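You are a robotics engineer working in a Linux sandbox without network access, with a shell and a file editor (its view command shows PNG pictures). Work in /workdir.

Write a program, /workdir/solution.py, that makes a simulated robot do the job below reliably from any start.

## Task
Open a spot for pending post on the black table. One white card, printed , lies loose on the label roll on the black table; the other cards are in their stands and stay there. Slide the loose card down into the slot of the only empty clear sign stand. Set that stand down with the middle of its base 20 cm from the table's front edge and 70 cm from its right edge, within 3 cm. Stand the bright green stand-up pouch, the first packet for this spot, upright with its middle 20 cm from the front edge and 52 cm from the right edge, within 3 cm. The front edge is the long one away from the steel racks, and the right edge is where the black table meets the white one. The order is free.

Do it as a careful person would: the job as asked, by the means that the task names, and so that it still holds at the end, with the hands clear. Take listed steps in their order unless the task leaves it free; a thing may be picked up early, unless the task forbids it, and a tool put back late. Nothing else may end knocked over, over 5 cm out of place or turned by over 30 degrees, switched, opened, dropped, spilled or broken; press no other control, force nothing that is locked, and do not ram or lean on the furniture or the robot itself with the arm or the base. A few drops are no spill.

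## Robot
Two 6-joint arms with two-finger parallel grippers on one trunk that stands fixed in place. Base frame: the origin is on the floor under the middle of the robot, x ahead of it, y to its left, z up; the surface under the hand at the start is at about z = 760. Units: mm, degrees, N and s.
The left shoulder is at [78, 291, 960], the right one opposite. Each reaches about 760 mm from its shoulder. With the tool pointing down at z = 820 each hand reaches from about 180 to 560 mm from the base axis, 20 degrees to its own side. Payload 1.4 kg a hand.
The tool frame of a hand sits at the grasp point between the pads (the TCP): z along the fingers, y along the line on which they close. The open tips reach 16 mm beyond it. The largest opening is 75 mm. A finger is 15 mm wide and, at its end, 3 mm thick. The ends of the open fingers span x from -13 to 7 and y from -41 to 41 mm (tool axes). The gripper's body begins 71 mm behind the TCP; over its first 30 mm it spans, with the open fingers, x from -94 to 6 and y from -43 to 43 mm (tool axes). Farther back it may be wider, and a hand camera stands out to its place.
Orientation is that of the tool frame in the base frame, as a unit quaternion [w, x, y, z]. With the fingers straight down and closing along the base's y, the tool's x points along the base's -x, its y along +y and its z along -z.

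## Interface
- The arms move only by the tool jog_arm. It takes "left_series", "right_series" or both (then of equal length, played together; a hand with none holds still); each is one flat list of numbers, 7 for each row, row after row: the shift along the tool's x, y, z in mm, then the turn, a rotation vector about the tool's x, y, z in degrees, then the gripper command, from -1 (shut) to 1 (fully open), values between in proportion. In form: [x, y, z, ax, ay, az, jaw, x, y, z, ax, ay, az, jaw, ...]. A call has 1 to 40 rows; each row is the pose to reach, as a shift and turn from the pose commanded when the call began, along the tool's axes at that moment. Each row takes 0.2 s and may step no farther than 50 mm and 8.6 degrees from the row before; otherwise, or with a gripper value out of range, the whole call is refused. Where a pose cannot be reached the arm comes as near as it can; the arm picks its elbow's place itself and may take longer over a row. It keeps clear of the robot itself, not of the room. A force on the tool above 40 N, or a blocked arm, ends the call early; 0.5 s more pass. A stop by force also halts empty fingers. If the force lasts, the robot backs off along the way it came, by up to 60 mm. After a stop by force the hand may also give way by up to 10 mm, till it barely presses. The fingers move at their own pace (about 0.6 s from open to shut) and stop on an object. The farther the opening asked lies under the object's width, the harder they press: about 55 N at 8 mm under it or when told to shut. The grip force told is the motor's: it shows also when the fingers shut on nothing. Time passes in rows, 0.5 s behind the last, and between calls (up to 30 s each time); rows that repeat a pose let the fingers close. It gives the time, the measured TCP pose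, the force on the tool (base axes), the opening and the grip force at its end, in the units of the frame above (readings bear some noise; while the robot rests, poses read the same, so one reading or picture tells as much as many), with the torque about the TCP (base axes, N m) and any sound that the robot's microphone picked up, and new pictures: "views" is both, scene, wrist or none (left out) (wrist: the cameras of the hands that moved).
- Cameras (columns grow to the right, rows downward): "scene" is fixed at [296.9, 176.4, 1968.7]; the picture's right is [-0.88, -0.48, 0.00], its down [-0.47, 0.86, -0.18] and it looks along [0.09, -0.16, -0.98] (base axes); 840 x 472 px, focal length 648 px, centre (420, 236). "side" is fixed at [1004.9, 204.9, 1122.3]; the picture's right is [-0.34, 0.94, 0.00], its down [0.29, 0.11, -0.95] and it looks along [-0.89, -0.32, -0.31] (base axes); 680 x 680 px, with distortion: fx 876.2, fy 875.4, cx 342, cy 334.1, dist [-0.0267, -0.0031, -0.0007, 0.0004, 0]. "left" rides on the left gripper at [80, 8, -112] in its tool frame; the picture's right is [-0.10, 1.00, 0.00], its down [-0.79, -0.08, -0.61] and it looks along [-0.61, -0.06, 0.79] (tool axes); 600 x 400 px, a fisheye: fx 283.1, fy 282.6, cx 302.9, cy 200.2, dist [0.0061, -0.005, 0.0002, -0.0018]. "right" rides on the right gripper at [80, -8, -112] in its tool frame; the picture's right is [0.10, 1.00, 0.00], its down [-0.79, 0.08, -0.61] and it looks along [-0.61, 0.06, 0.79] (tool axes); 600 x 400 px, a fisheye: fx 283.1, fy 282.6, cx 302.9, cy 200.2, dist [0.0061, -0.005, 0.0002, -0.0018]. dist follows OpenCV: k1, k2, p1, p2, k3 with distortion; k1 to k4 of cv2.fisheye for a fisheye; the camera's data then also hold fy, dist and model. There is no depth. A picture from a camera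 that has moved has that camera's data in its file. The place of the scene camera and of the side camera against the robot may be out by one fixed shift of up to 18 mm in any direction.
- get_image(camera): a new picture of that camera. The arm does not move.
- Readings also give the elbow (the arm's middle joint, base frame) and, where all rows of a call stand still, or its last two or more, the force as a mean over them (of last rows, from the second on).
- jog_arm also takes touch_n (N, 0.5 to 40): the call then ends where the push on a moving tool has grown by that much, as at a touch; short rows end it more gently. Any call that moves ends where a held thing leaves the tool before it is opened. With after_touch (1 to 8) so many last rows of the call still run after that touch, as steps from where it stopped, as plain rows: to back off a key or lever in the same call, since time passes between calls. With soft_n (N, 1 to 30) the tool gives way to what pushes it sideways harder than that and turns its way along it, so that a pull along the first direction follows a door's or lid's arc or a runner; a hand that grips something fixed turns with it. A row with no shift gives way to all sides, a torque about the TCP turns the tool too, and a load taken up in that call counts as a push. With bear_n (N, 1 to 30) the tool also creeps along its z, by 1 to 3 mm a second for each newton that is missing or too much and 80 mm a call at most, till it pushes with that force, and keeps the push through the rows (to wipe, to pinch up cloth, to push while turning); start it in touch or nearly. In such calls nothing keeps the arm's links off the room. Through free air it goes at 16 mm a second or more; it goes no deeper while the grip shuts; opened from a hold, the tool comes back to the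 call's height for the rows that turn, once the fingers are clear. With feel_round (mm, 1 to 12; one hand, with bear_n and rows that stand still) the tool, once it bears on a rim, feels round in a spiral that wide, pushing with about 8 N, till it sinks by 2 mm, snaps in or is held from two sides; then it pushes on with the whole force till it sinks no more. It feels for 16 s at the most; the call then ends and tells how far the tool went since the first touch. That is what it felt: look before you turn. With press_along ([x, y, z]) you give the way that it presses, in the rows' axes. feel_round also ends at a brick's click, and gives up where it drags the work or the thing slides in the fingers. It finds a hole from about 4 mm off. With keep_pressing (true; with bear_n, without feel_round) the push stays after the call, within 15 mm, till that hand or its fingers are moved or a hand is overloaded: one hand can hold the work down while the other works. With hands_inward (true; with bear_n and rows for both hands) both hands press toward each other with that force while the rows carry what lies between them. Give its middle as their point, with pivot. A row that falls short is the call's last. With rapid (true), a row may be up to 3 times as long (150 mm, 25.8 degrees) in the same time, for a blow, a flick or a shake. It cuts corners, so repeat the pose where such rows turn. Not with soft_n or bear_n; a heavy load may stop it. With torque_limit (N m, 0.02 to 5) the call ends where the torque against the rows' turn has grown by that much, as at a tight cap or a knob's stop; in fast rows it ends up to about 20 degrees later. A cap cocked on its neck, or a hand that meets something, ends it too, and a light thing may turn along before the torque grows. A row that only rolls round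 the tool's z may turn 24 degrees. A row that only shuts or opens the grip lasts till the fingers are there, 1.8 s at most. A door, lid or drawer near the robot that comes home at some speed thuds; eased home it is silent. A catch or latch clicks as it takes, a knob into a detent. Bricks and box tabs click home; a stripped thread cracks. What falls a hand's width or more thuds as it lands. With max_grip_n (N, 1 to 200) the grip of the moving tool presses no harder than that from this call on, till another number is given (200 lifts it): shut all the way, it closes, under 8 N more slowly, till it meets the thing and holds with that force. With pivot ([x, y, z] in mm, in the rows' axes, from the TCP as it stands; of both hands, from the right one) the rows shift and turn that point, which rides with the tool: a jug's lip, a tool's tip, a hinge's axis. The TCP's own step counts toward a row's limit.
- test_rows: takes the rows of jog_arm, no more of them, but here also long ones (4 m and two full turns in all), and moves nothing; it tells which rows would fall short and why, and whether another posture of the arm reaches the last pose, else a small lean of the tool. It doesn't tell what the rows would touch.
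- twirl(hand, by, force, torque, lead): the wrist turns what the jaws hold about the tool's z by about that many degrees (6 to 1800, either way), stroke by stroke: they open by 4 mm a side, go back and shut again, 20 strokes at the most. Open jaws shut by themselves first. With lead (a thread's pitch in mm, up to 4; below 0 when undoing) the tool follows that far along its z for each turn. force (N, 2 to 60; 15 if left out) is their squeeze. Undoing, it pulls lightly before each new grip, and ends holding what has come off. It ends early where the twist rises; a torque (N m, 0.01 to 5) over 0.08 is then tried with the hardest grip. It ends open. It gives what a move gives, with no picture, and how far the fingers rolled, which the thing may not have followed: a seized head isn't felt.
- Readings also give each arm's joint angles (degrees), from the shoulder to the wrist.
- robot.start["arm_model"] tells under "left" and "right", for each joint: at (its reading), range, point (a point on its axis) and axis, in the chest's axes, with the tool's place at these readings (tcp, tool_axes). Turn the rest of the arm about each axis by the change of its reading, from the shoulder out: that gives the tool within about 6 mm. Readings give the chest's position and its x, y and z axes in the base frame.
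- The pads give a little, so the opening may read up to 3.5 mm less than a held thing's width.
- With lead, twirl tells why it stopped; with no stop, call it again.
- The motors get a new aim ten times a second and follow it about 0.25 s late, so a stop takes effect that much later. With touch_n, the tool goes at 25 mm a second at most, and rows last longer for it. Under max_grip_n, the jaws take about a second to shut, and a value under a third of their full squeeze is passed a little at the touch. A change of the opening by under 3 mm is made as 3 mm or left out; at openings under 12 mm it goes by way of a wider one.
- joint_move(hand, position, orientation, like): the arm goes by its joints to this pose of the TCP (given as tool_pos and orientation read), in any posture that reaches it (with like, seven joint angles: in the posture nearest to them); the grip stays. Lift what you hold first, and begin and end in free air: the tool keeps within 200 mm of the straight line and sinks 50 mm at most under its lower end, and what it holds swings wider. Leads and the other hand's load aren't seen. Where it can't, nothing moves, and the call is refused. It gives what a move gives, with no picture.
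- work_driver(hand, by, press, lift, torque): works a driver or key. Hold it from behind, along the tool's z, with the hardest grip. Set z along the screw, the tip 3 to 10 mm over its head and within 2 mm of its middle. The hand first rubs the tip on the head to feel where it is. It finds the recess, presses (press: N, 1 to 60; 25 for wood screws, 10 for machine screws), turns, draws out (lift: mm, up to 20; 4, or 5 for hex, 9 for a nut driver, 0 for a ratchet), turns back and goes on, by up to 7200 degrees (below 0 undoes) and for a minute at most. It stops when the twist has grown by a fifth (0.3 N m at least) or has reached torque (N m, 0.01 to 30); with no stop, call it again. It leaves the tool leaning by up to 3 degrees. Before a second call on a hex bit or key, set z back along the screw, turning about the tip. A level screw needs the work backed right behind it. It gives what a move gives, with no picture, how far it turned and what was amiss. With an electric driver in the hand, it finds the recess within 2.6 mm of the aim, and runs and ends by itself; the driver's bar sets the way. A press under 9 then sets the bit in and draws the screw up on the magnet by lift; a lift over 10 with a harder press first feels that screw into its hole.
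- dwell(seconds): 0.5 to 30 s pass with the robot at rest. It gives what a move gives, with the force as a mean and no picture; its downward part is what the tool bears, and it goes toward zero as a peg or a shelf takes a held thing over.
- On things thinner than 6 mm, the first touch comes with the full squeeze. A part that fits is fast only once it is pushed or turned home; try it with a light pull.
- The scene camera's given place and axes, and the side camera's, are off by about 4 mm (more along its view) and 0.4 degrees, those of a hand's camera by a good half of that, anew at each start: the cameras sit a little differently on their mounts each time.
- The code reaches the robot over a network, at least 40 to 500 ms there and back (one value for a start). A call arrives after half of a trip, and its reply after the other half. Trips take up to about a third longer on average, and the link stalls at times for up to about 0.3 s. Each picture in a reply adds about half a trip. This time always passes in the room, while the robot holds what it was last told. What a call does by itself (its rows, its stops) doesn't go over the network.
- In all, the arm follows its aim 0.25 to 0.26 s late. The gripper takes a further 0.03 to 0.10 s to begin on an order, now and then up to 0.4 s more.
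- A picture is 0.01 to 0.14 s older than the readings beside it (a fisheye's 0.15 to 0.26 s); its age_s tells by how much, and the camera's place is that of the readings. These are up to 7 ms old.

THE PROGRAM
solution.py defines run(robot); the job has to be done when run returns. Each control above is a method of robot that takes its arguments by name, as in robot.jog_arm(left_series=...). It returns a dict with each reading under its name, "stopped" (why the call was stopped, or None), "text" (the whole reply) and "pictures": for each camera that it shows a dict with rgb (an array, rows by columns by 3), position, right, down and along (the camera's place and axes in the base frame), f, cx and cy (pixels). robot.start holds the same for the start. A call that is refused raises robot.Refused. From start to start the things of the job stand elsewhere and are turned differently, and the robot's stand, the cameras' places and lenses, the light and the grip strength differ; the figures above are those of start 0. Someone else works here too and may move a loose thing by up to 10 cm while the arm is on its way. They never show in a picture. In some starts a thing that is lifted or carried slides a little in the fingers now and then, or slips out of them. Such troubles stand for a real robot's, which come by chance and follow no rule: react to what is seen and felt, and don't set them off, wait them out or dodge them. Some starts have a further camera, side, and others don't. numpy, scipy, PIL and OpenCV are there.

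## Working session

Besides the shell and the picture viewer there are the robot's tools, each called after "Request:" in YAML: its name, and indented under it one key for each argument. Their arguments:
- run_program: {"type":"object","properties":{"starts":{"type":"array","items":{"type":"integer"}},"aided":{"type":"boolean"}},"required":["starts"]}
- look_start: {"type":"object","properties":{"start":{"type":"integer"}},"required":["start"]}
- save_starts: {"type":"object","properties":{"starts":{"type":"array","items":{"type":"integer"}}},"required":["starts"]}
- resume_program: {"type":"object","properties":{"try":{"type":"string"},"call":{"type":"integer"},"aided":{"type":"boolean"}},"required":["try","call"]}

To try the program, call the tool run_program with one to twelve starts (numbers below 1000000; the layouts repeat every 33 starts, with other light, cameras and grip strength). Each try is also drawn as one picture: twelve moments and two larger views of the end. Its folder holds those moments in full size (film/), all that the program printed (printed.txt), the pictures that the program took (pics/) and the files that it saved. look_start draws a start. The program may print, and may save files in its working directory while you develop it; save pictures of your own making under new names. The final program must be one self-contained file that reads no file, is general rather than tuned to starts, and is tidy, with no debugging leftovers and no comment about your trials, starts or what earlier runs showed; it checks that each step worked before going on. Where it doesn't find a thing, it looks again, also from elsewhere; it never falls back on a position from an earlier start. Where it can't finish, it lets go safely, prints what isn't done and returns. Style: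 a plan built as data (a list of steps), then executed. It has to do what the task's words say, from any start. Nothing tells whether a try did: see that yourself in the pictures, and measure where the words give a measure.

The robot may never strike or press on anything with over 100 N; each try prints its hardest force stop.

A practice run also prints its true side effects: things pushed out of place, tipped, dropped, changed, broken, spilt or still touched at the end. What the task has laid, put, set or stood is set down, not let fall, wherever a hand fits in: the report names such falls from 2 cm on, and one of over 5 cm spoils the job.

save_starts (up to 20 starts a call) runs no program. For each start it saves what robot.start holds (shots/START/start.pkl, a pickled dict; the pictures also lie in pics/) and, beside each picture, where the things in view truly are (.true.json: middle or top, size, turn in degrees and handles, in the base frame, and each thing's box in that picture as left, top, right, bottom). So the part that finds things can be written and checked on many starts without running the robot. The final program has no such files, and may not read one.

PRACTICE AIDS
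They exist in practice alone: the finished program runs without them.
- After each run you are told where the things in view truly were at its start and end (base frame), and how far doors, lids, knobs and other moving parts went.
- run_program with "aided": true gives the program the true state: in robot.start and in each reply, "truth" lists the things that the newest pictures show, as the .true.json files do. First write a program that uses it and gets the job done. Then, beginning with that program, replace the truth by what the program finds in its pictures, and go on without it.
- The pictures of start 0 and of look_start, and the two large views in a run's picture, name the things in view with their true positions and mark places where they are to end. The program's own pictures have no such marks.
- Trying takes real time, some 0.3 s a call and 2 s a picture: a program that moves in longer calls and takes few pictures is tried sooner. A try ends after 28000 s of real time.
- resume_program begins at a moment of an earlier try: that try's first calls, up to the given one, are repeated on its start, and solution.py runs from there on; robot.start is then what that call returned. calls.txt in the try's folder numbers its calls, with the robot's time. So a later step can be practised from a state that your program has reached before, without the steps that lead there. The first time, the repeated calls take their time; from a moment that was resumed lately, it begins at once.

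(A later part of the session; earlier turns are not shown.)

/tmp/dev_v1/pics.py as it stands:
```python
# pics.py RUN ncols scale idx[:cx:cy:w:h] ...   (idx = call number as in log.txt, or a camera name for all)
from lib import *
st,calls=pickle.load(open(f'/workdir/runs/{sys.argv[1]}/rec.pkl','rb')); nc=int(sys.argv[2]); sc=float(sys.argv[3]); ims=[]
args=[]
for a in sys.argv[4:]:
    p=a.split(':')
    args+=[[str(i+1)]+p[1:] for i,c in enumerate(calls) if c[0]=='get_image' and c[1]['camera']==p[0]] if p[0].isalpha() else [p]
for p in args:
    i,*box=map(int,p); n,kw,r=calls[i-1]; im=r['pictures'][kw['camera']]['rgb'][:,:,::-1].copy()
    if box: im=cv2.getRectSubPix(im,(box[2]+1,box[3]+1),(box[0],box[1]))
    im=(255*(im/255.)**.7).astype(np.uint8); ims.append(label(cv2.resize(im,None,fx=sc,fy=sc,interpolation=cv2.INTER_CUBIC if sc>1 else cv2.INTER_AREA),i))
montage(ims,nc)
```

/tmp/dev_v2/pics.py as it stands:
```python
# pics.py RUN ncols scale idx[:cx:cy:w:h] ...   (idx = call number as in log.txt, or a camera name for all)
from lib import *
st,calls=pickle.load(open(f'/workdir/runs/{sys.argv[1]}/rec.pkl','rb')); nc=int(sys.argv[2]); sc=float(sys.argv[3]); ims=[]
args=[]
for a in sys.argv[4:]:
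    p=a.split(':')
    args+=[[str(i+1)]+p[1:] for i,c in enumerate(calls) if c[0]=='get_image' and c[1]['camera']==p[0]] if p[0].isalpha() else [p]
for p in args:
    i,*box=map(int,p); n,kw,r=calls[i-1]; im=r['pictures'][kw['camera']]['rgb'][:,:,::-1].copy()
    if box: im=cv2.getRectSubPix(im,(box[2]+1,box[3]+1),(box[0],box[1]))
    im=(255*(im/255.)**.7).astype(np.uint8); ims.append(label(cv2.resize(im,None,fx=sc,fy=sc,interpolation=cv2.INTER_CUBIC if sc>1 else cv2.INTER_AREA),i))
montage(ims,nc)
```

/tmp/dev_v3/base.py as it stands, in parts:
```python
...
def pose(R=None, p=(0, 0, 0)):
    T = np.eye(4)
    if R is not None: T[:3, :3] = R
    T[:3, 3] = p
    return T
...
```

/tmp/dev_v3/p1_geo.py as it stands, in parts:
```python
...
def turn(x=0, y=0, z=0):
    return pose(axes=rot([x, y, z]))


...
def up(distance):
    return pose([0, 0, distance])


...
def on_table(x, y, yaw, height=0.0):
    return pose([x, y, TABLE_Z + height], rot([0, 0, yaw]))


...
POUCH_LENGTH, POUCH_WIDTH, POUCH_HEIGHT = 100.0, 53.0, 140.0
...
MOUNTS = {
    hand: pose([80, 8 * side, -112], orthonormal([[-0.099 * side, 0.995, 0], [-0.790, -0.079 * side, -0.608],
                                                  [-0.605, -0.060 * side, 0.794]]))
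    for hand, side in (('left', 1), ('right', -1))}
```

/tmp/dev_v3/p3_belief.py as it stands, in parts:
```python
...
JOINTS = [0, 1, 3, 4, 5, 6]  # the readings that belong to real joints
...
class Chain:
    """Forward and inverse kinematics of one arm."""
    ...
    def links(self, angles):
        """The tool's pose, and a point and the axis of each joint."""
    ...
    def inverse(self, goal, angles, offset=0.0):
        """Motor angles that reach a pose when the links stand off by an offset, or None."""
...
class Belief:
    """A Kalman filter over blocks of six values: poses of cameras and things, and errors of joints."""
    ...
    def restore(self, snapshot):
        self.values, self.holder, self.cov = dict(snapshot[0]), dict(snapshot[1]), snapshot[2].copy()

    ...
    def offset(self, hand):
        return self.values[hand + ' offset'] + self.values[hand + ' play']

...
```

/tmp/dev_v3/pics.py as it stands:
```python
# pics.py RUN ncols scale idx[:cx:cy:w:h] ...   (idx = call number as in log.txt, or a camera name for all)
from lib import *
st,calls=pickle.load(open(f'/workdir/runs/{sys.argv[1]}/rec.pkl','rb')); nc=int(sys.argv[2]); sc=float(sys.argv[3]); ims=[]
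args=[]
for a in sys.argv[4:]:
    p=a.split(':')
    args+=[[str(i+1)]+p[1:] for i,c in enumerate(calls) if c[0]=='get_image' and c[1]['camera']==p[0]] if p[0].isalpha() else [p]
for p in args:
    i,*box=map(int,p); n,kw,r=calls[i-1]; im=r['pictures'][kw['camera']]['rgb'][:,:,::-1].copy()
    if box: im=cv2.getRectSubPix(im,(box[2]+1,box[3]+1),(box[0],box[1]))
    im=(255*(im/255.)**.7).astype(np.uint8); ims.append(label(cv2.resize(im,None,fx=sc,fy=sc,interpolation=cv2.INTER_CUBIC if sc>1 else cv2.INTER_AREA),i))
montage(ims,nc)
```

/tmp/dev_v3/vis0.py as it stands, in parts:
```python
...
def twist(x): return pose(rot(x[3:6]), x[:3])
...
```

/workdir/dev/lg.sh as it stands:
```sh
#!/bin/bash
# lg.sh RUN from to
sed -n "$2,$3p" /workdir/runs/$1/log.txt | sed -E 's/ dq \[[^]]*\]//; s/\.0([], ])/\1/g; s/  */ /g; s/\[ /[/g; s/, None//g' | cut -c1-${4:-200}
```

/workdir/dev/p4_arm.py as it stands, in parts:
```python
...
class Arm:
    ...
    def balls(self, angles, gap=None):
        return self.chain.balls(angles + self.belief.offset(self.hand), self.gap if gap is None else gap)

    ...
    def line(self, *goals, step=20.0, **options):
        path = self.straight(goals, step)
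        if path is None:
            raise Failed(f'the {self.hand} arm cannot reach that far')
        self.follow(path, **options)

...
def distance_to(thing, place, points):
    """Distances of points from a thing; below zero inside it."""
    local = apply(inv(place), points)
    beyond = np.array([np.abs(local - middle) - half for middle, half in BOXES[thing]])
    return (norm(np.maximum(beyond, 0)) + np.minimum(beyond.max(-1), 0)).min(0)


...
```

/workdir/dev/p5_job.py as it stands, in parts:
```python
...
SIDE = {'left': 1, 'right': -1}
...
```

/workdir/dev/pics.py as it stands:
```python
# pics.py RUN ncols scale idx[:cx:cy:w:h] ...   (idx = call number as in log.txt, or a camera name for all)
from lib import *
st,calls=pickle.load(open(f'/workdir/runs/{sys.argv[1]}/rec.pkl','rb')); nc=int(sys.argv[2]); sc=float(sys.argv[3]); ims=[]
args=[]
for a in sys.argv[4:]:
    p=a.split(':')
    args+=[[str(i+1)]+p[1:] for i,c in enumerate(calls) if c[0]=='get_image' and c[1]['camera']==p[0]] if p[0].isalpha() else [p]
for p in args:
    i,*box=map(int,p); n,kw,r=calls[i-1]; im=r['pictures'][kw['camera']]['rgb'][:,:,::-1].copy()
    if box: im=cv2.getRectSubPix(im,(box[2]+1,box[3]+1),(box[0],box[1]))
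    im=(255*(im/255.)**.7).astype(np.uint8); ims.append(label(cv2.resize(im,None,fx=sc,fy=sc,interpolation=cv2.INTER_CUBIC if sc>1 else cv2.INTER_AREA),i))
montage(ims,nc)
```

```bash
cd /workdir/dev && ./lg.sh 012_start10 56 92 150; echo ...; ./lg.sh 012_start10 188 230 150; echo ......; ./lg.sh 012_start15 158 159;  sed -n 159p ../runs/012_start15/log.txt; rm -f /tmp/m.png; python3 pics.py 012_start21 2 1 5 6
```

```text
[27] scene
see scene stand 1.00 n0.5 [543.3 151.9 760. ] -0.55 ([540, 154, 786], 90, 0)
see scene pouch 0.95 n1.2 [418.7 -119. 760. ] 0.66 ([416, -115, 830], -90, 0)
see scene card 1.00 n0.6 [561.8 -123. 827.5] -0.23 ([560, -120, 828], 90, 0)
see scene table 1.00 n0.7 [338.8 -543.9 760. ] -0.45 ([779, 530, 380], -90, 0)
see scene roll 0.62 n0.1 [551.5 -122.8 760. ] 0.00 
miss stand [-1.07 -2.68]
miss stand [-1.07 -2.68]
STEP stand the pouch on its spot
miss pouch [-124.33 -93.58]
 r t 39.60 n 14 at [376.2 -120.3 938.8] err [-1.6 -0.8 -2.1] F [-0.1, -0.8, 0.3] gap 58.10 0.20 
[29] right
see right pouch 0.95 n1.6 [419.3 -118.1 760. ] 0.77 ([416, -115, 830], -90, 0)
 r t 40.80 n 2 at [386.1 -118.3 922.9] err [-0.1 0.2 0.4] F [0.3, 1.4, 2.1] gap 58.10 0.00 
[31] right
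see right pouch 0.97 n1.1 [419.7 -117.7 760. ] 0.84 ([416, -115, 830], -90, 0)
 r t 43.10 n 7 at [415.4 -118.4 850. ] err [-0.5 -0.8 -0.1] F [-5.3, -0.9, 1.4] gap 58.10 0.00 
 grip r t 47.10 [414.5 -118.7 847.5] 11.40 8.30 
 grip r t 47.90 [414.5 -118.7 847.4] 11.40 7.50 
 r t 49.10 n 3 at [408.6 -122.2 857.5] err [-5.9 -3.5 -9.9] F [0.1, -0.1, -6] gap 11.40 7.70 
[36] right
see right pouch 0.98 n0.7 [411.9 -123.8 769.4] 1.08 ([408, -123, 835])
[37] scene
see scene card 1.00 n0.6 [562.3 -122. 827.5] -0.23 ([560, -120, 828], 90, 0)
see scene stand 1.00 n0.4 [543.8 153. 760. ] -0.54 ([540, 154, 786], 90, 0)
see scene pouch 0.64 n0.5 [411.3 -124.6 769.5] 1.16 ([408, -122, 835])
see scene roll 0.56 n0.1 [552.2 -121.5 760. ] 0.00 ([550, -120, 793], -90, 0)
route 18.00 [[420, -118, 1], [420, -118, 1], [420, -25, -0], [543, -25, -0]]
TROUBLE the right arm cannot reach that far
 r t 51.50 n 5 at [407.8 -122.5 846.5] err [-0.6 0.8 0.7] F [0, 1.1, 2.8] gap 11.40 7.40 
 grip r t 52.70 [407.3 -122.5 844.9] 58.10 0.10 
 r t 55.20 n 9 at [379.4 -122.5 929.8] err [1.7 0.4 1.5] F [0.7, -1.1, -2.3] gap 58.10 0.10 
 r t 58.60 n 14 at [245.9 -441. 1030.8] err [0.9 -1. 0.8] F [2.2, 1.3, -1.8] gap 16.30 0.10 
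[42] scene
see scene stand 1.00 n0.3 [543.8 153.1 760. ] -0.52 ([540, 154, 786], 90, 0)
see scene pouch 0.95 n1.5 [408.4 -124.3 760. ] 0.61 ([405, -120, 828])
see scene card 1.00 n0.5 [562.5 -121.8 827.5] -0.22 ([560, -120, 828], 90, 0)
...
see scene card 1.00 n0.4 [562.9 -121.2 827.5] -0.27 ([560, -120, 828], 90, 0)
see scene pouch 0.97 n1.3 [374. -137.5 760. ] 6.07 ([369, -136, 828])
see scene table 0.99 n0.4 [340.7 -540.6 760. ] -0.31 ([779, 530, 380], -90, 0)
see scene roll 0.56 n0.1 [552.8 -120.6 760. ] 0.00 
pinch [-23. 42. 0. 0. 0. -10.]
 l t 135.40 n 29 at [498.7 -105.2 924.9] err [0.3 1.9 2.4] F [-2.8, 6, 4.8] gap 24.30 0.10 
[90] left
see left card 1.00 n1.7 [562.9 -121.1 827.5] -0.27 ([560, -120, 828], 90, 0)
see left roll 0.92 n1 [552.8 -120.6 760. ] 0.00 ([550, -120, 793], -90, 0)
pinch [-23. 42. 0. 0. 0. -10.]
 l t 139.00 n 14 at [530.3 -42.8 839.5] err [3.1 1.3 11.7] F [-1, 1.1, 2.4] gap 24.30 0.10 
[92] left
see left roll 0.56 n1 [552.8 -120.6 760. ] 0.00 ([550, -120, 793], -90, 0)
pinch [-23. 42. 0. 0. 0. -10.]
 l t 141.60 n 9 at [527.6 -75.1 838.6] err [3.6 1.3 11.4] F [-2.2, 5.3, 5.7] gap 24.30 0.10 
 l t 142.80 n 3 at [527.1 -75.7 836.6] err [2.8 0.4 9.1] F [0.7, 1.7, 5.1] gap 24.30 0.10 
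 l t 144.00 n 3 at [526.5 -76.3 836.3] err [2.2 -0.2 8.8] F [0.8, 1, 5.2] gap 24.30 0.00 
 grip l t 145.00 [526.4 -77.1 834.7] 0.00 39.00 
 l t 146.80 n 6 at [527.1 -78.1 876.3] err [0.7 -1. 1.7] F [2.5, -3.7, -2.5] gap 0.00 38.90 
 l t 149.80 n 12 at [537.9 202.2 888.4] err [-4.2 -0.7 -3.8] F [6.1, -1.5, -1.2] gap 0.00 38.90 
[99] left
see left stand 0.97 n2.1 [544.6 153.8 760. ] -0.54 ([540, 154, 786], 90, 0)
watch [23.6 84.95 16.89 43.08 53.35 115.5 ] 5.99 [-9.37 -108.27 167.32]
 r t 156.20 n 25 at [618.1 77.7 867.3] err [0.9 2.2 5.7] F [1.2, 0.3, 0.5] gap 14.80 0.00 
[101] left
[102] right
see left stand 0.96 n1.6 [546.4 153.3 760. ] -0.78 ([540, 154, 786], 90, 0)
see right stand 1.00 n2.4 [546.2 152.9 760. ] -0.72 ([540, 154, 786], 90, 0)
see right card 0.00 n1.9 [559.9 150.5 869.7] -19.30 ([567, -132, 828], 98, 0)
TROUBLE the card is not in the hand
 grip l t 158.60 [541.4 203.5 890.8] 23.90 0.10 
 l t 162.60 n 17 at [241. 435.7 1027.3] err [-3.8 -4.1 -2.5] F [2.4, 0.2, -0.6] gap 14.80 0.10 
 r t 168.80 n 28 at [244. -439.4 1028.8] err [-1.1 0.5 -1.3] F [-0.2, 0.6, 0.7] gap 14.80 0.00 
[106] scene
see scene stand 1.00 n0.6 [544.3 153.5 760. ] -0.49 ([540, 154, 786], 90, 0)
see scene pouch 0.95 n2.7 [372.5 -137.6 760. ] 5.81 ([366, -132, 827])
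see scene table 1.00 n0.3 [340.7 -540.7 760. ] -0.29 ([779, 530, 380], -90, 0)
[107] scene
see scene card 1.00 n2.5 [569.5 -133.4 827. ] 7.66 ([567, -132, 828], 98, 0)
see scene pouch 0.95 n2.6 [371.6 -137.2 760. ] 5.72 ([366, -132, 827])
see scene table 1.00 n0.3 [340.6 -540.2 760. ] -0.27 ([779, 530, 380], -90, 0)
see scene roll 0.83 n0.4 [552.3 -120.8 760. ] 0.00 
TROUBLE no way to pinch the card
......
watch [30.49 66.18 26.7 39.36 46.78 -86.56] 8.45 [77.15 -159.43 174.63]
 r t 124.50 n 29 at [590.8 129.7 975.5] err [-1.6 1.8 0.8] F [8.1, 4.7, 1.4] gap 16.30 0.00 
   r t 124.50 n 29 at [590.8 129.7 975.5] err [-1.6  1.8  0.8] dq [ 0.22 -1.86  3.92 -2.84  0.13  0.37] F [8.1, 4.7, 1.4] gap 16.30 0.00  
```

View /tmp/m.png

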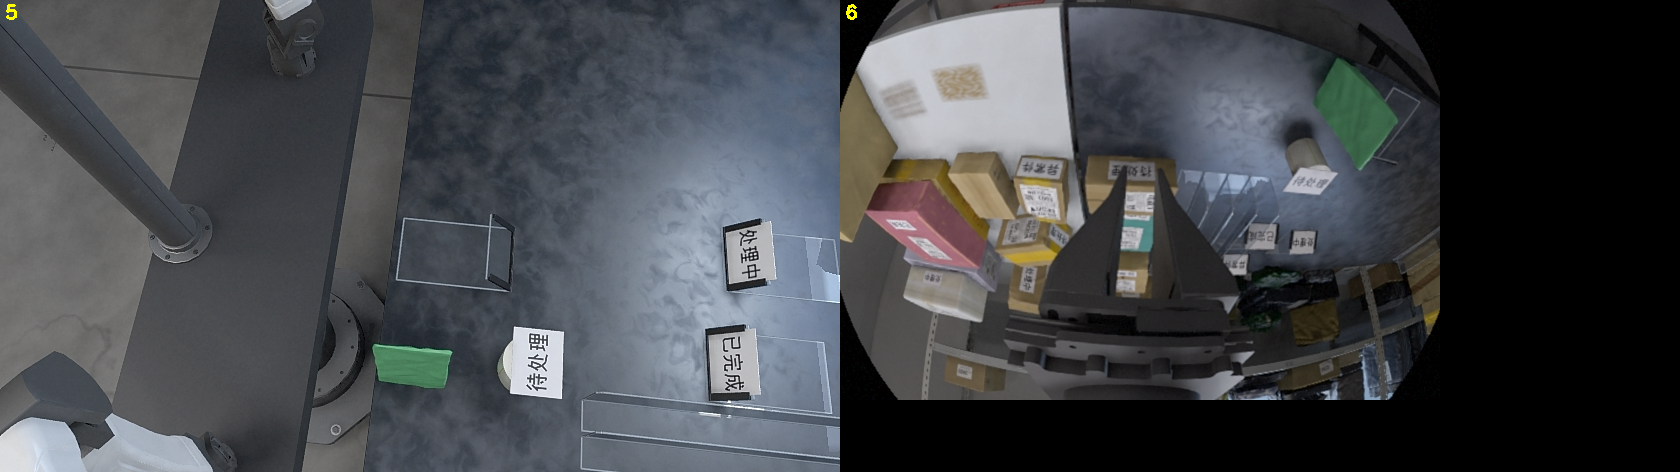

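```bash
cd /workdir/dev && grep -E '^ +l t' ../runs/012_start10/log.txt | sed -E 's/  */ /g; s/ gap.*//' | head -22; echo; grep -h -A12 '^pinch' ../runs/012_*/log.txt | grep -B1 -E '^ +grip l' | grep -v -e '--' | sed -E 's/  */ /g; s/ gap.*//' | paste - - | cut -c1-200; echo; grep -h -A1 -E '^ +grip r' ../runs/012_*/log.txt | grep -E 'r t .* n [345] ' | sed -E 's/  */ /g'
```

```text
 l t 3.60 n 11 at [ 245. 440.2 1029.4] err [-0. 0.2 -0.6] dq [-0.09 -0.06 0.18 -0.18 -0.06 0.03] F [0.3, -2.2, -1.4]
 l t 15.80 n 22 at [487. 25.5 856.9] err [-1.1 -1. 0.3] dq [ 0.07 -0.18 0.08 0.09 -0.35 0.22] F [-6.0, 7.1, 1.6]
 l t 17.00 n 2 at [499.7 25.4 841.7] err [-0.9 -0.5 0.8] dq [ 0.15 -0.02 -0.18 0.46 0.14 -0.2 ] F [-4.3, 4.3, 0.4]
 l t 18.80 n 5 at [532. 28.3 800. ] err [-1. 1.5 0.4] dq [-0.04 -0.44 0.85 -0.55 0.05 -0.04] F [-5.9, 5.0, 1.9]
 l t 22.00 n 4 at [531.7 28.7 811.6] err [-1.4 1.6 -8.1] dq [-0. 1.02 -0.23 0.22 0.1 -0.1 ] F [1.7, -1.5, -2.4]
 l t 25.70 n 11 at [591.4 156.3 812.3] err [-4.5 1. -8.3] dq [ 0. 0.59 0.2 0.57 -0.28 0.45] F [5.1, -3.6, -3.6]
 l t 27.90 n 5 at [594.9 155.1 797.4] err [-2.3 -1. -1.3] dq [ 0.21 -0.05 0.24 0.16 0.07 0.24] F [-2.3, 0.4, 1.6]
 l t 30.90 n 7 at [563.3 156.1 851.5] err [ 4.2 -0.3 3.9] dq [-0.22 -0.05 -0.51 -0.3 -0.19 -0.34] F [7.6, -3.0, -3.2]
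 l t 35.30 n 18 at [ 244.5 440.3 1031.4] err [-0.5 0.4 1.6] dq [ 0.26 -0.85 0.37 -0.52 0.61 0.17] F [3.2, 0.8, 2.6]
 l t 135.40 n 29 at [ 498.7 -105.2 924.9] err [0.3 1.9 2.4] dq [-0.06 -0.33 0.09 0.11 0.46 -0.02] F [-2.8, 6.0, 4.8]
 l t 139.00 n 14 at [530.3 -42.8 839.5] err [ 3.1 1.3 11.7] dq [-0.29 -0.3 -0.47 -2.18 0.24 0.17] F [-1.0, 1.1, 2.4]
 l t 141.60 n 9 at [527.6 -75.1 838.6] err [ 3.6 1.3 11.4] dq [-0.29 -0.42 -0.6 -1.59 0.47 0.7 ] F [-2.2, 5.3, 5.7]
 l t 142.80 n 3 at [527.1 -75.7 836.6] err [2.8 0.4 9.1] dq [-0.21 -0.12 -0.6 -1.68 0.17 0.11] F [0.7, 1.7, 5.1]
 l t 144.00 n 3 at [526.5 -76.3 836.3] err [ 2.2 -0.2 8.8] dq [-0.17 0.01 -0.56 -1.98 -0.02 -0.19] F [0.8, 1.0, 5.2]
 l t 146.80 n 6 at [527.1 -78.1 876.3] err [ 0.7 -1. 1.7] dq [-0.05 0.27 -0.34 -0.72 -0.28 -0.4 ] F [2.5, -3.7, -2.5]
 l t 149.80 n 12 at [537.9 202.2 888.4] err [-4.2 -0.7 -3.8] dq [ 0.1 0.07 0.02 1.21 -0.23 -0.49] F [6.1, -1.5, -1.2]
 l t 162.60 n 17 at [ 241. 435.7 1027.3] err [-3.8 -4.1 -2.5] dq [ 0.11 0.23 0.34 1.12 -0.22 -0.13] F [2.4, 0.2, -0.6]

 l t 144.00 n 3 at [526.5 -76.3 836.3] err [ 2.2 -0.2 8.8] dq [-0.17 0.01 -0.56 -1.98 -0.02 -0.19] F [0.8, 1.0, 5.2]	 grip l t 145.00 [526.4 -77.1 834.7] 0.00 39.00 
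 l t 84.40 n 3 at [ 469.7 -126.3 825.9] err [-0.8 0.9 -1.6] dq [ 0.04 0.04 0.25 -0.06 0.11 0.02] F [-1.5, 4.5, 3.2]	 grip l t 85.80 [ 469.5 -126.8 827.1] 0.30 49.60 
 l t 80.00 n 3 at [418.5 -68.3 826.8] err [ 0.2 0.4 -0.7] dq [-0.04 0.19 0.07 -0.58 -0.18 -0.51] F [0.0, 1.5, -0.4]	 grip l t 81.00 [418.3 -68.6 829.3] 0.20 48.50 
 l t 84.80 n 3 at [419.7 -22.5 828.6] err [ 0.4 0.2 -1.1] dq [-0.06 0.16 -0.2 0.47 -0.03 -0.03] F [0.8, 1.8, -1.3]	 grip l t 85.80 [419.9 -23. 833.2] 0.30 50.60 
 l t 87.20 n 3 at [ 467.1 -121.7 822.8] err [-1.8 1.6 -4.7] dq [ 0.09 0.24 0.55 -0.08 -0.01 -0.18] F [-1.1, 0.4, -1.2]	 grip l t 88.20 [ 468.3 -122.6 831.1] 0.00 55.20 
 l t 110.50 n 9 at [522.6 -67.1 826.8] err [ 0.5 1.4 -0.7] dq [-0.12 0.12 0.04 -0.18 0.03 -0.19] F [-2.5, 4.2, 3.3]	 grip l t 111.60 [521.8 -68.3 826.8] 0.00 55.60 
 l t 89.00 n 3 at [ 477.1 -129.4 825.6] err [-0.3 0. -1.9] dq [ 0. 0.11 0.15 0.06 -0.22 -0.21] F [-0.5, 2.6, 1.2]	 grip l t 90.10 [ 477.8 -130.1 829.4] 0.30 55.90 
 l t 75.00 n 9 at [533. -23.8 826.4] err [-0.5 0.9 -0.6] dq [-0.06 0.03 0.33 -0.39 -0.2 -0.17] F [-3.5, 4.1, 5.1]	 grip l t 76.30 [533.1 -24.7 828.5] 0.00 47.60 
 l t 95.00 n 9 at [431.1 -26.9 829.7] err [1.2 1. 0.5] dq [-0.25 -0.35 0.27 0.35 -0.41 0.09] F [-1.5, 1.5, 2.3]	 grip l t 96.20 [430.3 -28.5 830.9] 0.20 51.90 
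 l t 85.20 n 3 at [ 480.2 -131.2 825.6] err [ 0.4 2. -1.9] dq [-0.08 0.26 -0.09 -0.01 0.37 -0.14] F [1.3, -2.3, -2.8]	 grip l t 86.30 [ 480.4 -132. 830.5] 0.30 47.80 
 l t 102.00 n 3 at [480.9 -73.2 826.8] err [ 0.3 0.7 -0.7] dq [-0.04 0.05 -0.08 0.23 0.2 0.06] F [0.7, 2.2, -1.2]	 grip l t 103.20 [480.2 -73.7 827.1] 0.20 50.40 
 l t 49.60 n 3 at [424.3 -67.7 826.5] err [ 0.2 0.3 -1. ] dq [-0.04 0.33 -0.47 -0.01 0.35 0.11] F [1.6, -2.2, -2.1]	 grip l t 50.50 [424.1 -69.5 831.4] 0.30 58.40 

 r t 49.10 n 3 at [ 408.6 -122.2 857.5] err [-5.9 -3.5 -9.9] dq [ 0. 0.92 0.81 0.1 0.1 -0.01] F [0.1, -0.1, -6.0] gap 11.40 7.70 
 r t 72.60 n 3 at [ 398.8 -127.3 858.2] err [-6.4 -3.4 -9.7] dq [-0.09 1.01 0.63 0.43 -0.2 0. ] F [0.6, 1.2, -6.0] gap 11.00 8.70 
 r t 96.00 n 4 at [ 386.3 -130.8 860.2] err [-6.4 -3.8 -8.3] dq [-0.08 0.88 0.51 0.68 -0.11 -0.1 ] F [0.4, -0.1, -5.8] gap 12.20 8.00 
 r t 118.60 n 3 at [ 375.9 -136.1 859.7] err [-5.3 -2.8 -7. ] dq [-0.01 0.96 0.17 0.77 -0.09 -0.1 ] F [-0.2, 0.7, -4.8] gap 11.40 8.60 
 r t 184.60 n 4 at [ 361.8 -139.4 863. ] err [-3.7 -2. -6.2] dq [-0.02 0.81 0.32 0.23 0.01 0.3 ] F [0.0, 0.8, -6.3] gap 8.40 11.80 
 r t 207.10 n 3 at [ 346.3 -144.5 859.9] err [-7.6 -4.4 -7.9] dq [-0.05 0.62 0.71 0.8 -0.22 -0.1 ] F [0.7, 0.6, -6.3] gap 10.30 8.60 
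 r t 50.30 n 3 at [ 356.7 -229.2 861.5] err [-3.8 -0.6 -5.9] dq [-0.08 0.7 0.62 -0.27 -0.21 0. ] F [0.3, 0.4, -5.4] gap 13.80 7.00 
 r t 45.00 n 4 at [ 267.4 -194.9 864.9] err [-2.9 -1.8 -3.5] dq [-0.11 0.78 0.17 0.25 0. -0.01] F [1.6, 2.7, -4.5] gap 11.80 7.70 
 r t 48.20 n 3 at [ 297.8 -177. 860.8] err [-6.5 -3.6 -6.4] dq [0. 0.71 0.62 0.56 0.02 0.2 ] F [-1.3, -0.3, -4.3] gap 12.20 8.90 
 r t 50.50 n 4 at [ 322.6 -236.2 864.1] err [-4.6 -1.3 -4.9] dq [-0.05 0.34 0.86 -0.27 -0.03 -0.09] F [1.5, 2.2, -6.0] gap 13.00 7.90 
 r t 51.40 n 3 at [ 404.4 -148.5 858.2] err [-7.9 -2.7 -9.5] dq [-0.02 0.91 0.72 0.57 -0.34 0.01] F [-0.4, 0.1, -5.4] gap 11.80 8.00 
 r t 75.60 n 4 at [ 392.8 -154.4 862.5] err [-9.1 -4.8 -9.4] dq [-0.08 0.58 0.9 0.94 -0.11 -0.1 ] F [-0.1, 0.5, -5.4] gap 9.80 10.30 
 r t 51.70 n 4 at [ 365. -240.7 862.8] err [-4.3 -0.7 -5.8] dq [-0.01 0.73 0.52 -0.02 -0.05 0.01] F [0.7, -0.6, -4.7] gap 12.90 8.30 
 r t 57.20 n 3 at [ 325. -115.9 860.4] err [-4.6 -4.6 -6.8] dq [-0.11 0.81 0.49 0.48 0.1 0.1 ] F [-1.1, 0.9, -5.5] gap 12.10 8.70 
 r t 51.00 n 4 at [ 400.1 -163. 859.7] err [ -7.7 -2.3 -10. ] dq [ 0. 1.09 0.59 0.63 -0.27 0.19] F [0.9, 1.6, -5.4] gap 12.20 8.40 
 r t 62.90 n 3 at [ 421.2 -206.9 857.5] err [ -6.1 -1.7 -10.2] dq [0. 1.14 0.64 0.12 0.07 0.2 ] F [0.1, -0.2, -5.6] gap 12.30 7.40 
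```

```bash
cd /workdir/dev && cat > lagdata.py <<'E'
from lib import *
def lagdata(run):
    st,calls=pickle.load(open(run+'/rec.pkl','rb')); out={h:[] for h in MOUNTS}
    for h in MOUNTS:
        C=Chain(st,h); C.low=C.low-12; C.high=C.high+12; C.spares_trunk=lambda a:True; cmd=None; q=np.array(st[h+'_joint angles'])[JOINTS]
        for n,k,r in calls:
            if isinstance(r,str): continue
            if n=='joint_move' and k['hand']==h:
                w,x,y,z=k['orientation']; cmd=pose(k['position'],Rotation.from_quat([x,y,z,w]).as_matrix()); q=C.inverse(cmd,np.array(r[h+'_joint angles'])[JOINTS])
            if n=='jog_arm' and h+'_series' in k:
                rows=np.reshape(k[h+'_series'],(-1,7)); Q=[q]
                for row in rows:
                    s=C.inverse(cmd@twist(row[:6]),Q[-1]); Q.append(Q[-1] if s is None else s)
                cmd=cmd@twist(rows[-1,:6]); q=Q[-1]; m=np.array(r[h+'_joint angles'])[JOINTS]
                tool,pts,ax=C.links(m); lever=np.cross(ax,tool[:3,3]-pts)[:,2]
                out[h].append(dict(Q=np.array(Q),m=m,lever=lever,grip=r[h+'_grip_force'],gap=r[h+'_finger_gap'],t=r['t'],F=r[h+'_contact_force']))
    return out
if __name__=='__main__':
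    D={os.path.basename(r):lagdata(r) for r in sorted(glob.glob('../runs/01[12]_*'))}; pickle.dump(D,open('/tmp/lag.pkl','wb'))
E
python3 lagdata.py; cat > t16.py <<'E'
from lib import *
import matplotlib; matplotlib.use('Agg'); import matplotlib.pyplot as plt
D=pickle.load(open('/tmp/lag.pkl','rb'))
fig,ax=plt.subplots(6,1,figsize=(16,10))
x=0
for run,d in D.items():
    for h in ('left',):
        for e in d[h]:
            if len(e['Q'])<3: continue
            lag=e['Q'][-1]-e['m']; 
            for j in range(6):
                q=e['Q'][:,j]; s=np.sign(q[-1]-q[-2]); i=len(q)-1
                while i>0 and (q[i]-q[i-1])*s>0: i-=1
                tr=abs(q[-1]-q[i]); 
                ax[j].plot(x,lag[j],('r' if s>0 else 'b')+('x' if e['grip']>3 and e['gap']>1.2 else 'o') if tr>2.5 else 'k.',ms=3 if tr>2.5 else 1)
            x+=1
        for a in ax: a.axvline(x,color='gray',lw=.5); a.axhline(0,color='gray',lw=.5)
        ax[0].text(x-20,.3,run[9:])
plt.tight_layout(); plt.savefig('/tmp/m.png',dpi=90)
E
rm -f /tmp/m.png; python3 t16.py
```

```text
Traceback (most recent call last):
  File "/workdir/dev/t16.py", line 2, in <module>
    import matplotlib; matplotlib.use('Agg'); import matplotlib.pyplot as plt
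    ^^^^^^^^^^^^^^^^^
ModuleNotFoundError: No module named 'matplotlib'
```

View /tmp/m.png

```text
The path /tmp/m.png does not exist. Please provide a valid path.
```

```bash
cd /workdir/dev && cat > t16.py <<'E'
from lib import *
D=pickle.load(open('/tmp/lag.pkl','rb'))
im=np.full((900,1500,3),255,np.uint8); x=0; Y=lambda j,v:int(75+150*j-v*(22 if j==3 else 45))
for j in range(6):
    for v in (-1,0,1): cv2.line(im,(0,Y(j,v)),(1500,Y(j,v)),(200,200,200) if v else (90,90,90))
for run,d in D.items():
    for h in ('left',):
        cv2.putText(im,run[9:],(int(x)+5,14),0,.5,(0,0,0))
        for e in d[h]:
            if len(e['Q'])<3: continue
            lag=e['Q'][-1]-e['m']; 
            for j in range(6):
                q=e['Q'][:,j]; s=np.sign(q[-1]-q[-2]); i=len(q)-1
                while i>0 and (q[i]-q[i-1])*s>0: i-=1
                tr=abs(q[-1]-q[i]); 
                cv2.circle(im,(int(x),Y(j,lag[j])),3 if tr>2.5 else 1,(0,0,255) if s>0 else (255,0,0),1 if e['grip']>3 and e['gap']>1.2 else -1)
            x+=3.5
        cv2.line(im,(int(x),0),(int(x),900),(150,150,150)); x+=3
cv2.imwrite('/tmp/m.png',im)
E
python3 t16.py
```

```text
(no output)
```

View /tmp/m.png

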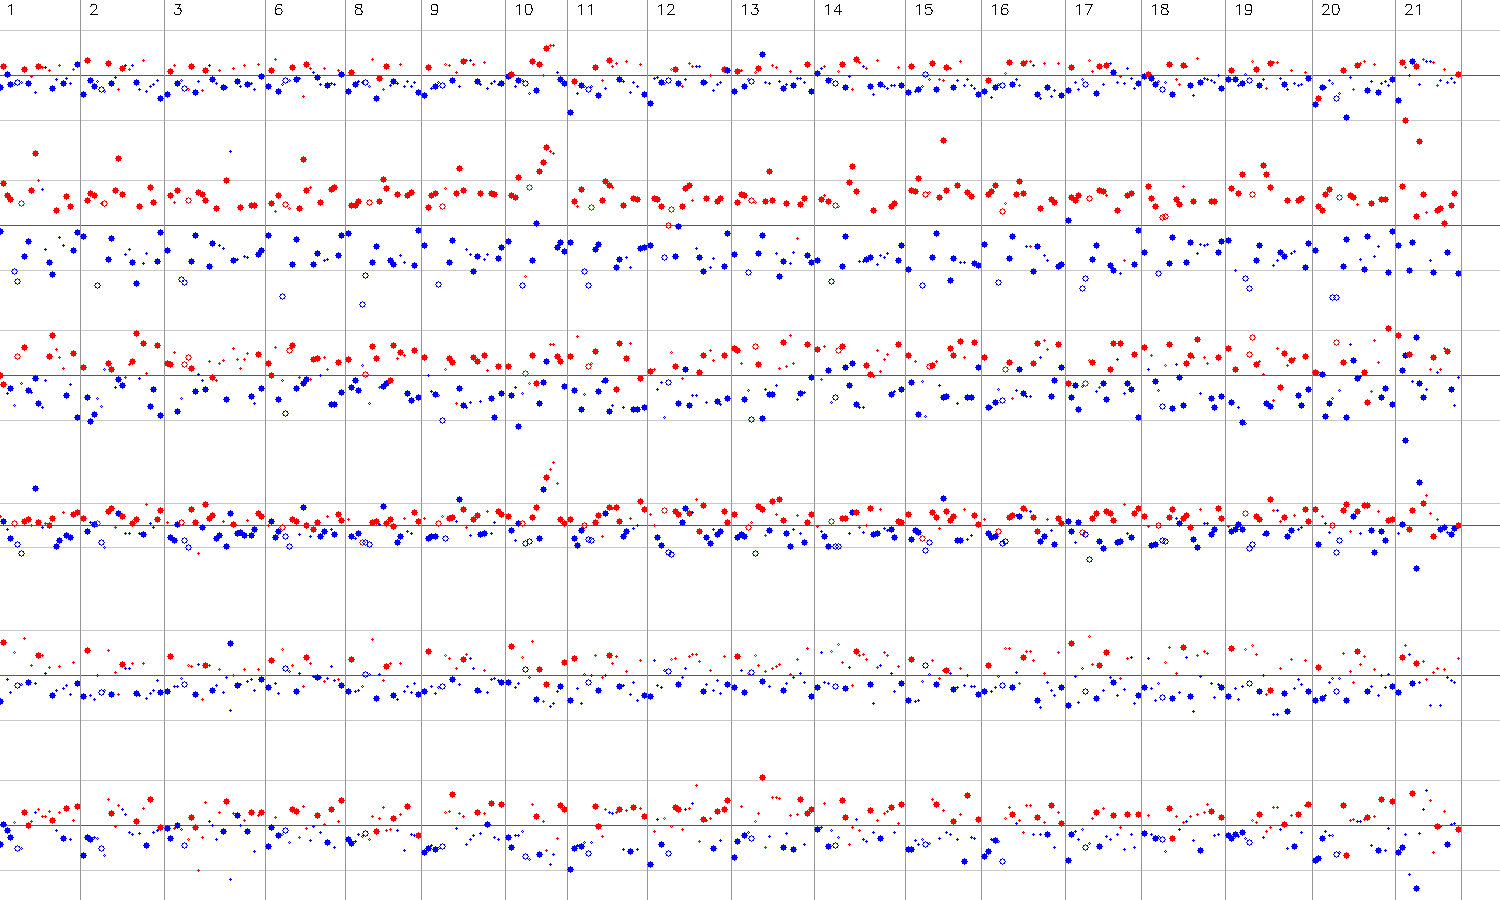

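```bash
cd /workdir/dev && cat > t17.py <<'E'
from lib import *
D=pickle.load(open('/tmp/lag.pkl','rb'))
for run,d in D.items():
    S=pickle.load(open(f'../runs/{run}/snaps.pkl','rb')); st,calls=pickle.load(open(f'../runs/{run}/rec.pkl','rb')); B=Belief(st)
    T={i:calls[i-1][2].get('t') for i in S}; out=[]
    times=np.maximum.accumulate([ (c[2].get('t') or 0) if not isinstance(c[2],str) else 0 for c in calls])
    for e in d['left']:
        lag=e['Q'][-1]-e['m']
        if lag[1]>1.15 and len(e['Q'])>2:
            i=max(i for i in S if times[i-1]<e['t']); B.restore(S[i][0]); B.angles=S[i][1]
            c={}
            for th in ('pouch','stand','roll','card'):
                ds=np.array([distance_to(th,B[th],p)-r for p,r in (B.chains['left'].balls(q+B.offset('left'),e['gap']) for q in list(e['Q'][:-1])+[e['m']])])
                c[th]=(round(ds.min()),round(ds[-1].min()),int(ds[-1].argmin()))
            print(run,e['t'],len(e['Q'])-1,lag[[1,3]],e['F'],c)
E
python3 t17.py
```

```text
011_start1 86.6 14 [1.59 1.64] [-2.7, 2.1, 6.6] {'pouch': (-22, -16, 9), 'stand': (64, 67, 29), 'roll': (23, 23, 10), 'card': (12, 12, 10)}
011_start2 78.2 14 [1.47 0.51] [-3.3, 3.4, 5.3] {'pouch': (-16, -12, 11), 'stand': (59, 62, 29), 'roll': (24, 24, 10), 'card': (13, 13, 10)}
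011_start3 102.7 12 [ 7.87 -5.38] [-3.3, 1.4, 0.6] {'pouch': (123, 126, 15), 'stand': (-3, 24, 8), 'roll': (211, 218, 15), 'card': (-7, -3, 8)}
011_start6 80.4 14 [1.44 0.8 ] [-1.2, 1.7, 4.4] {'pouch': (-16, -14, 11), 'stand': (63, 65, 29), 'roll': (25, 25, 10), 'card': (14, 14, 10)}
011_start9 77.1 15 [1.26 1.17] [-2.3, 2.7, 4.8] {'pouch': (-16, -13, 11), 'stand': (56, 58, 29), 'roll': (30, 30, 10), 'card': (14, 14, 10)}
012_start10 135.4 29 [ 1.18 -0.63] [-2.8, 6.0, 4.8] {'pouch': (-21, -21, 19), 'stand': (118, 174, 29), 'roll': (76, 79, 8), 'card': (77, 80, 8)}
012_start10 139.0 14 [1.38 1.6 ] [-1.0, 1.1, 2.4] {'pouch': (-25, 1, 23), 'stand': (58, 59, 29), 'roll': (25, 25, 10), 'card': (15, 15, 10)}
012_start10 141.6 9 [1.72 2.18] [-2.2, 5.3, 5.7] {'pouch': (-18, -18, 25), 'stand': (48, 78, 29), 'roll': (2, 2, 8), 'card': (-4, -3, 8)}
012_start10 142.8 3 [1.63 2.54] [0.7, 1.7, 5.1] {'pouch': (-20, -18, 25), 'stand': (72, 78, 29), 'roll': (1, 1, 8), 'card': (-5, 0, 8)}
012_start10 144.0 3 [1.59 2.84] [0.8, 1.0, 5.2] {'pouch': (-22, -18, 25), 'stand': (72, 78, 29), 'roll': (0, 0, 8), 'card': (-4, -1, 8)}
012_start13 81.0 14 [ 1.2  -0.23] [-3.0, 1.9, 4.4] {'pouch': (-10, -9, 8), 'stand': (113, 113, 29), 'roll': (22, 22, 12), 'card': (17, 17, 10)}
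012_start14 82.0 14 [1.31 0.58] [-2.6, 2.3, 6.1] {'pouch': (-17, -11, 11), 'stand': (58, 61, 29), 'roll': (23, 23, 10), 'card': (12, 12, 10)}
012_start15 107.8 15 [1.88 1.23] [-2.3, 2.2, 5.5] {'pouch': (-14, -14, 11), 'stand': (57, 60, 29), 'roll': (31, 31, 10), 'card': (15, 15, 10)}
012_start19 76.6 36 [ 1.32 -0.43] [-0.4, 1.3, 1.5] {'pouch': (76, 76, 11), 'stand': (188, 188, 29), 'roll': (91, 91, 8), 'card': (89, 89, 8)}
012_start21 24.3 13 [2.32 3.83] [-0.1, 2.2, 8.3] {'pouch': (-38, -34, 26), 'stand': (32, 45, 8), 'roll': (27, 27, 10), 'card': (23, 23, 10)}
012_start21 44.7 14 [1.84 1.94] [-2.3, 5.8, 8.6] {'pouch': (-43, -36, 26), 'stand': (28, 33, 8), 'roll': (24, 24, 12), 'card': (18, 18, 10)}
```

```bash
cd /workdir/dev; cat > t14.py <<'E'
from lib import *
st=pickle.load(open('../shots/0/start.pkl','rb'))
for h in ('right','left'):
  C=Chain(st,h); C.low[2]=20
  for y in (30,-20,-130):
    out=[]
    for lean,roll in ((10,0),(22,0),(30,0),(36,0),(22,8),(30,8)):
        fr=up(POUCH_HEIGHT)@pose([-4,0,-50])@turn(x=-roll*SIDE[h])@turn(y=180-lean); x=380
        while C.inverse(on_table(x,y,0,22)@fr,C.at) is not None: x+=3
        out.append(f'{lean},{roll}:{x}')
    print(h,y,*out)
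C=Chain(st,'right'); C.low[2]=25
for x,y,hh in ((245,440,270),(215,440,270),(200,440,290),(200,470,300),(300,470,280),(300,250,280),(350,100,260)):
    print(x,y,hh,[(l,C.inverse(on_table(x,-y,0,hh)@turn(y=180-l),C.at).round()[[2,3,4]].tolist()) for l in range(0,30,4) if C.inverse(on_table(x,-y,0,hh)@turn(y=180-l),C.at) is not None][:2])
E
python3 t14.py
```

```text
right 30 10,0:455 22,0:509 30,0:545 36,0:572 22,8:533 30,8:569
right -20 10,0:491 22,0:545 30,0:581 36,0:608 22,8:566 30,8:599
right -130 10,0:545 22,0:599 30,0:635 36,0:662 22,8:611 30,8:644
left 30 10,0:497 22,0:551 30,0:587 36,0:614 22,8:569 30,8:605
left -20 10,0:461 22,0:515 30,0:554 36,0:581 22,8:542 30,8:575
left -130 10,0:380 22,0:395 30,0:434 36,0:464 22,8:440 30,8:479
245 440 270 [(4, [95.0, 84.0, 88.0]), (8, [98.0, 81.0, 86.0])]
215 440 270 [(4, [100.0, 85.0, 88.0]), (8, [102.0, 83.0, 85.0])]
200 440 290 [(16, [102.0, 84.0, 79.0]), (20, [104.0, 82.0, 75.0])]
200 470 300 [(20, [97.0, 84.0, 74.0]), (24, [99.0, 83.0, 70.0])]
300 470 280 [(8, [81.0, 84.0, 86.0]), (12, [84.0, 81.0, 83.0])]
300 250 280 [(8, [92.0, 82.0, 92.0]), (12, [95.0, 79.0, 92.0])]
350 100 260 [(8, [69.0, 83.0, 94.0]), (12, [74.0, 78.0, 97.0])]
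```

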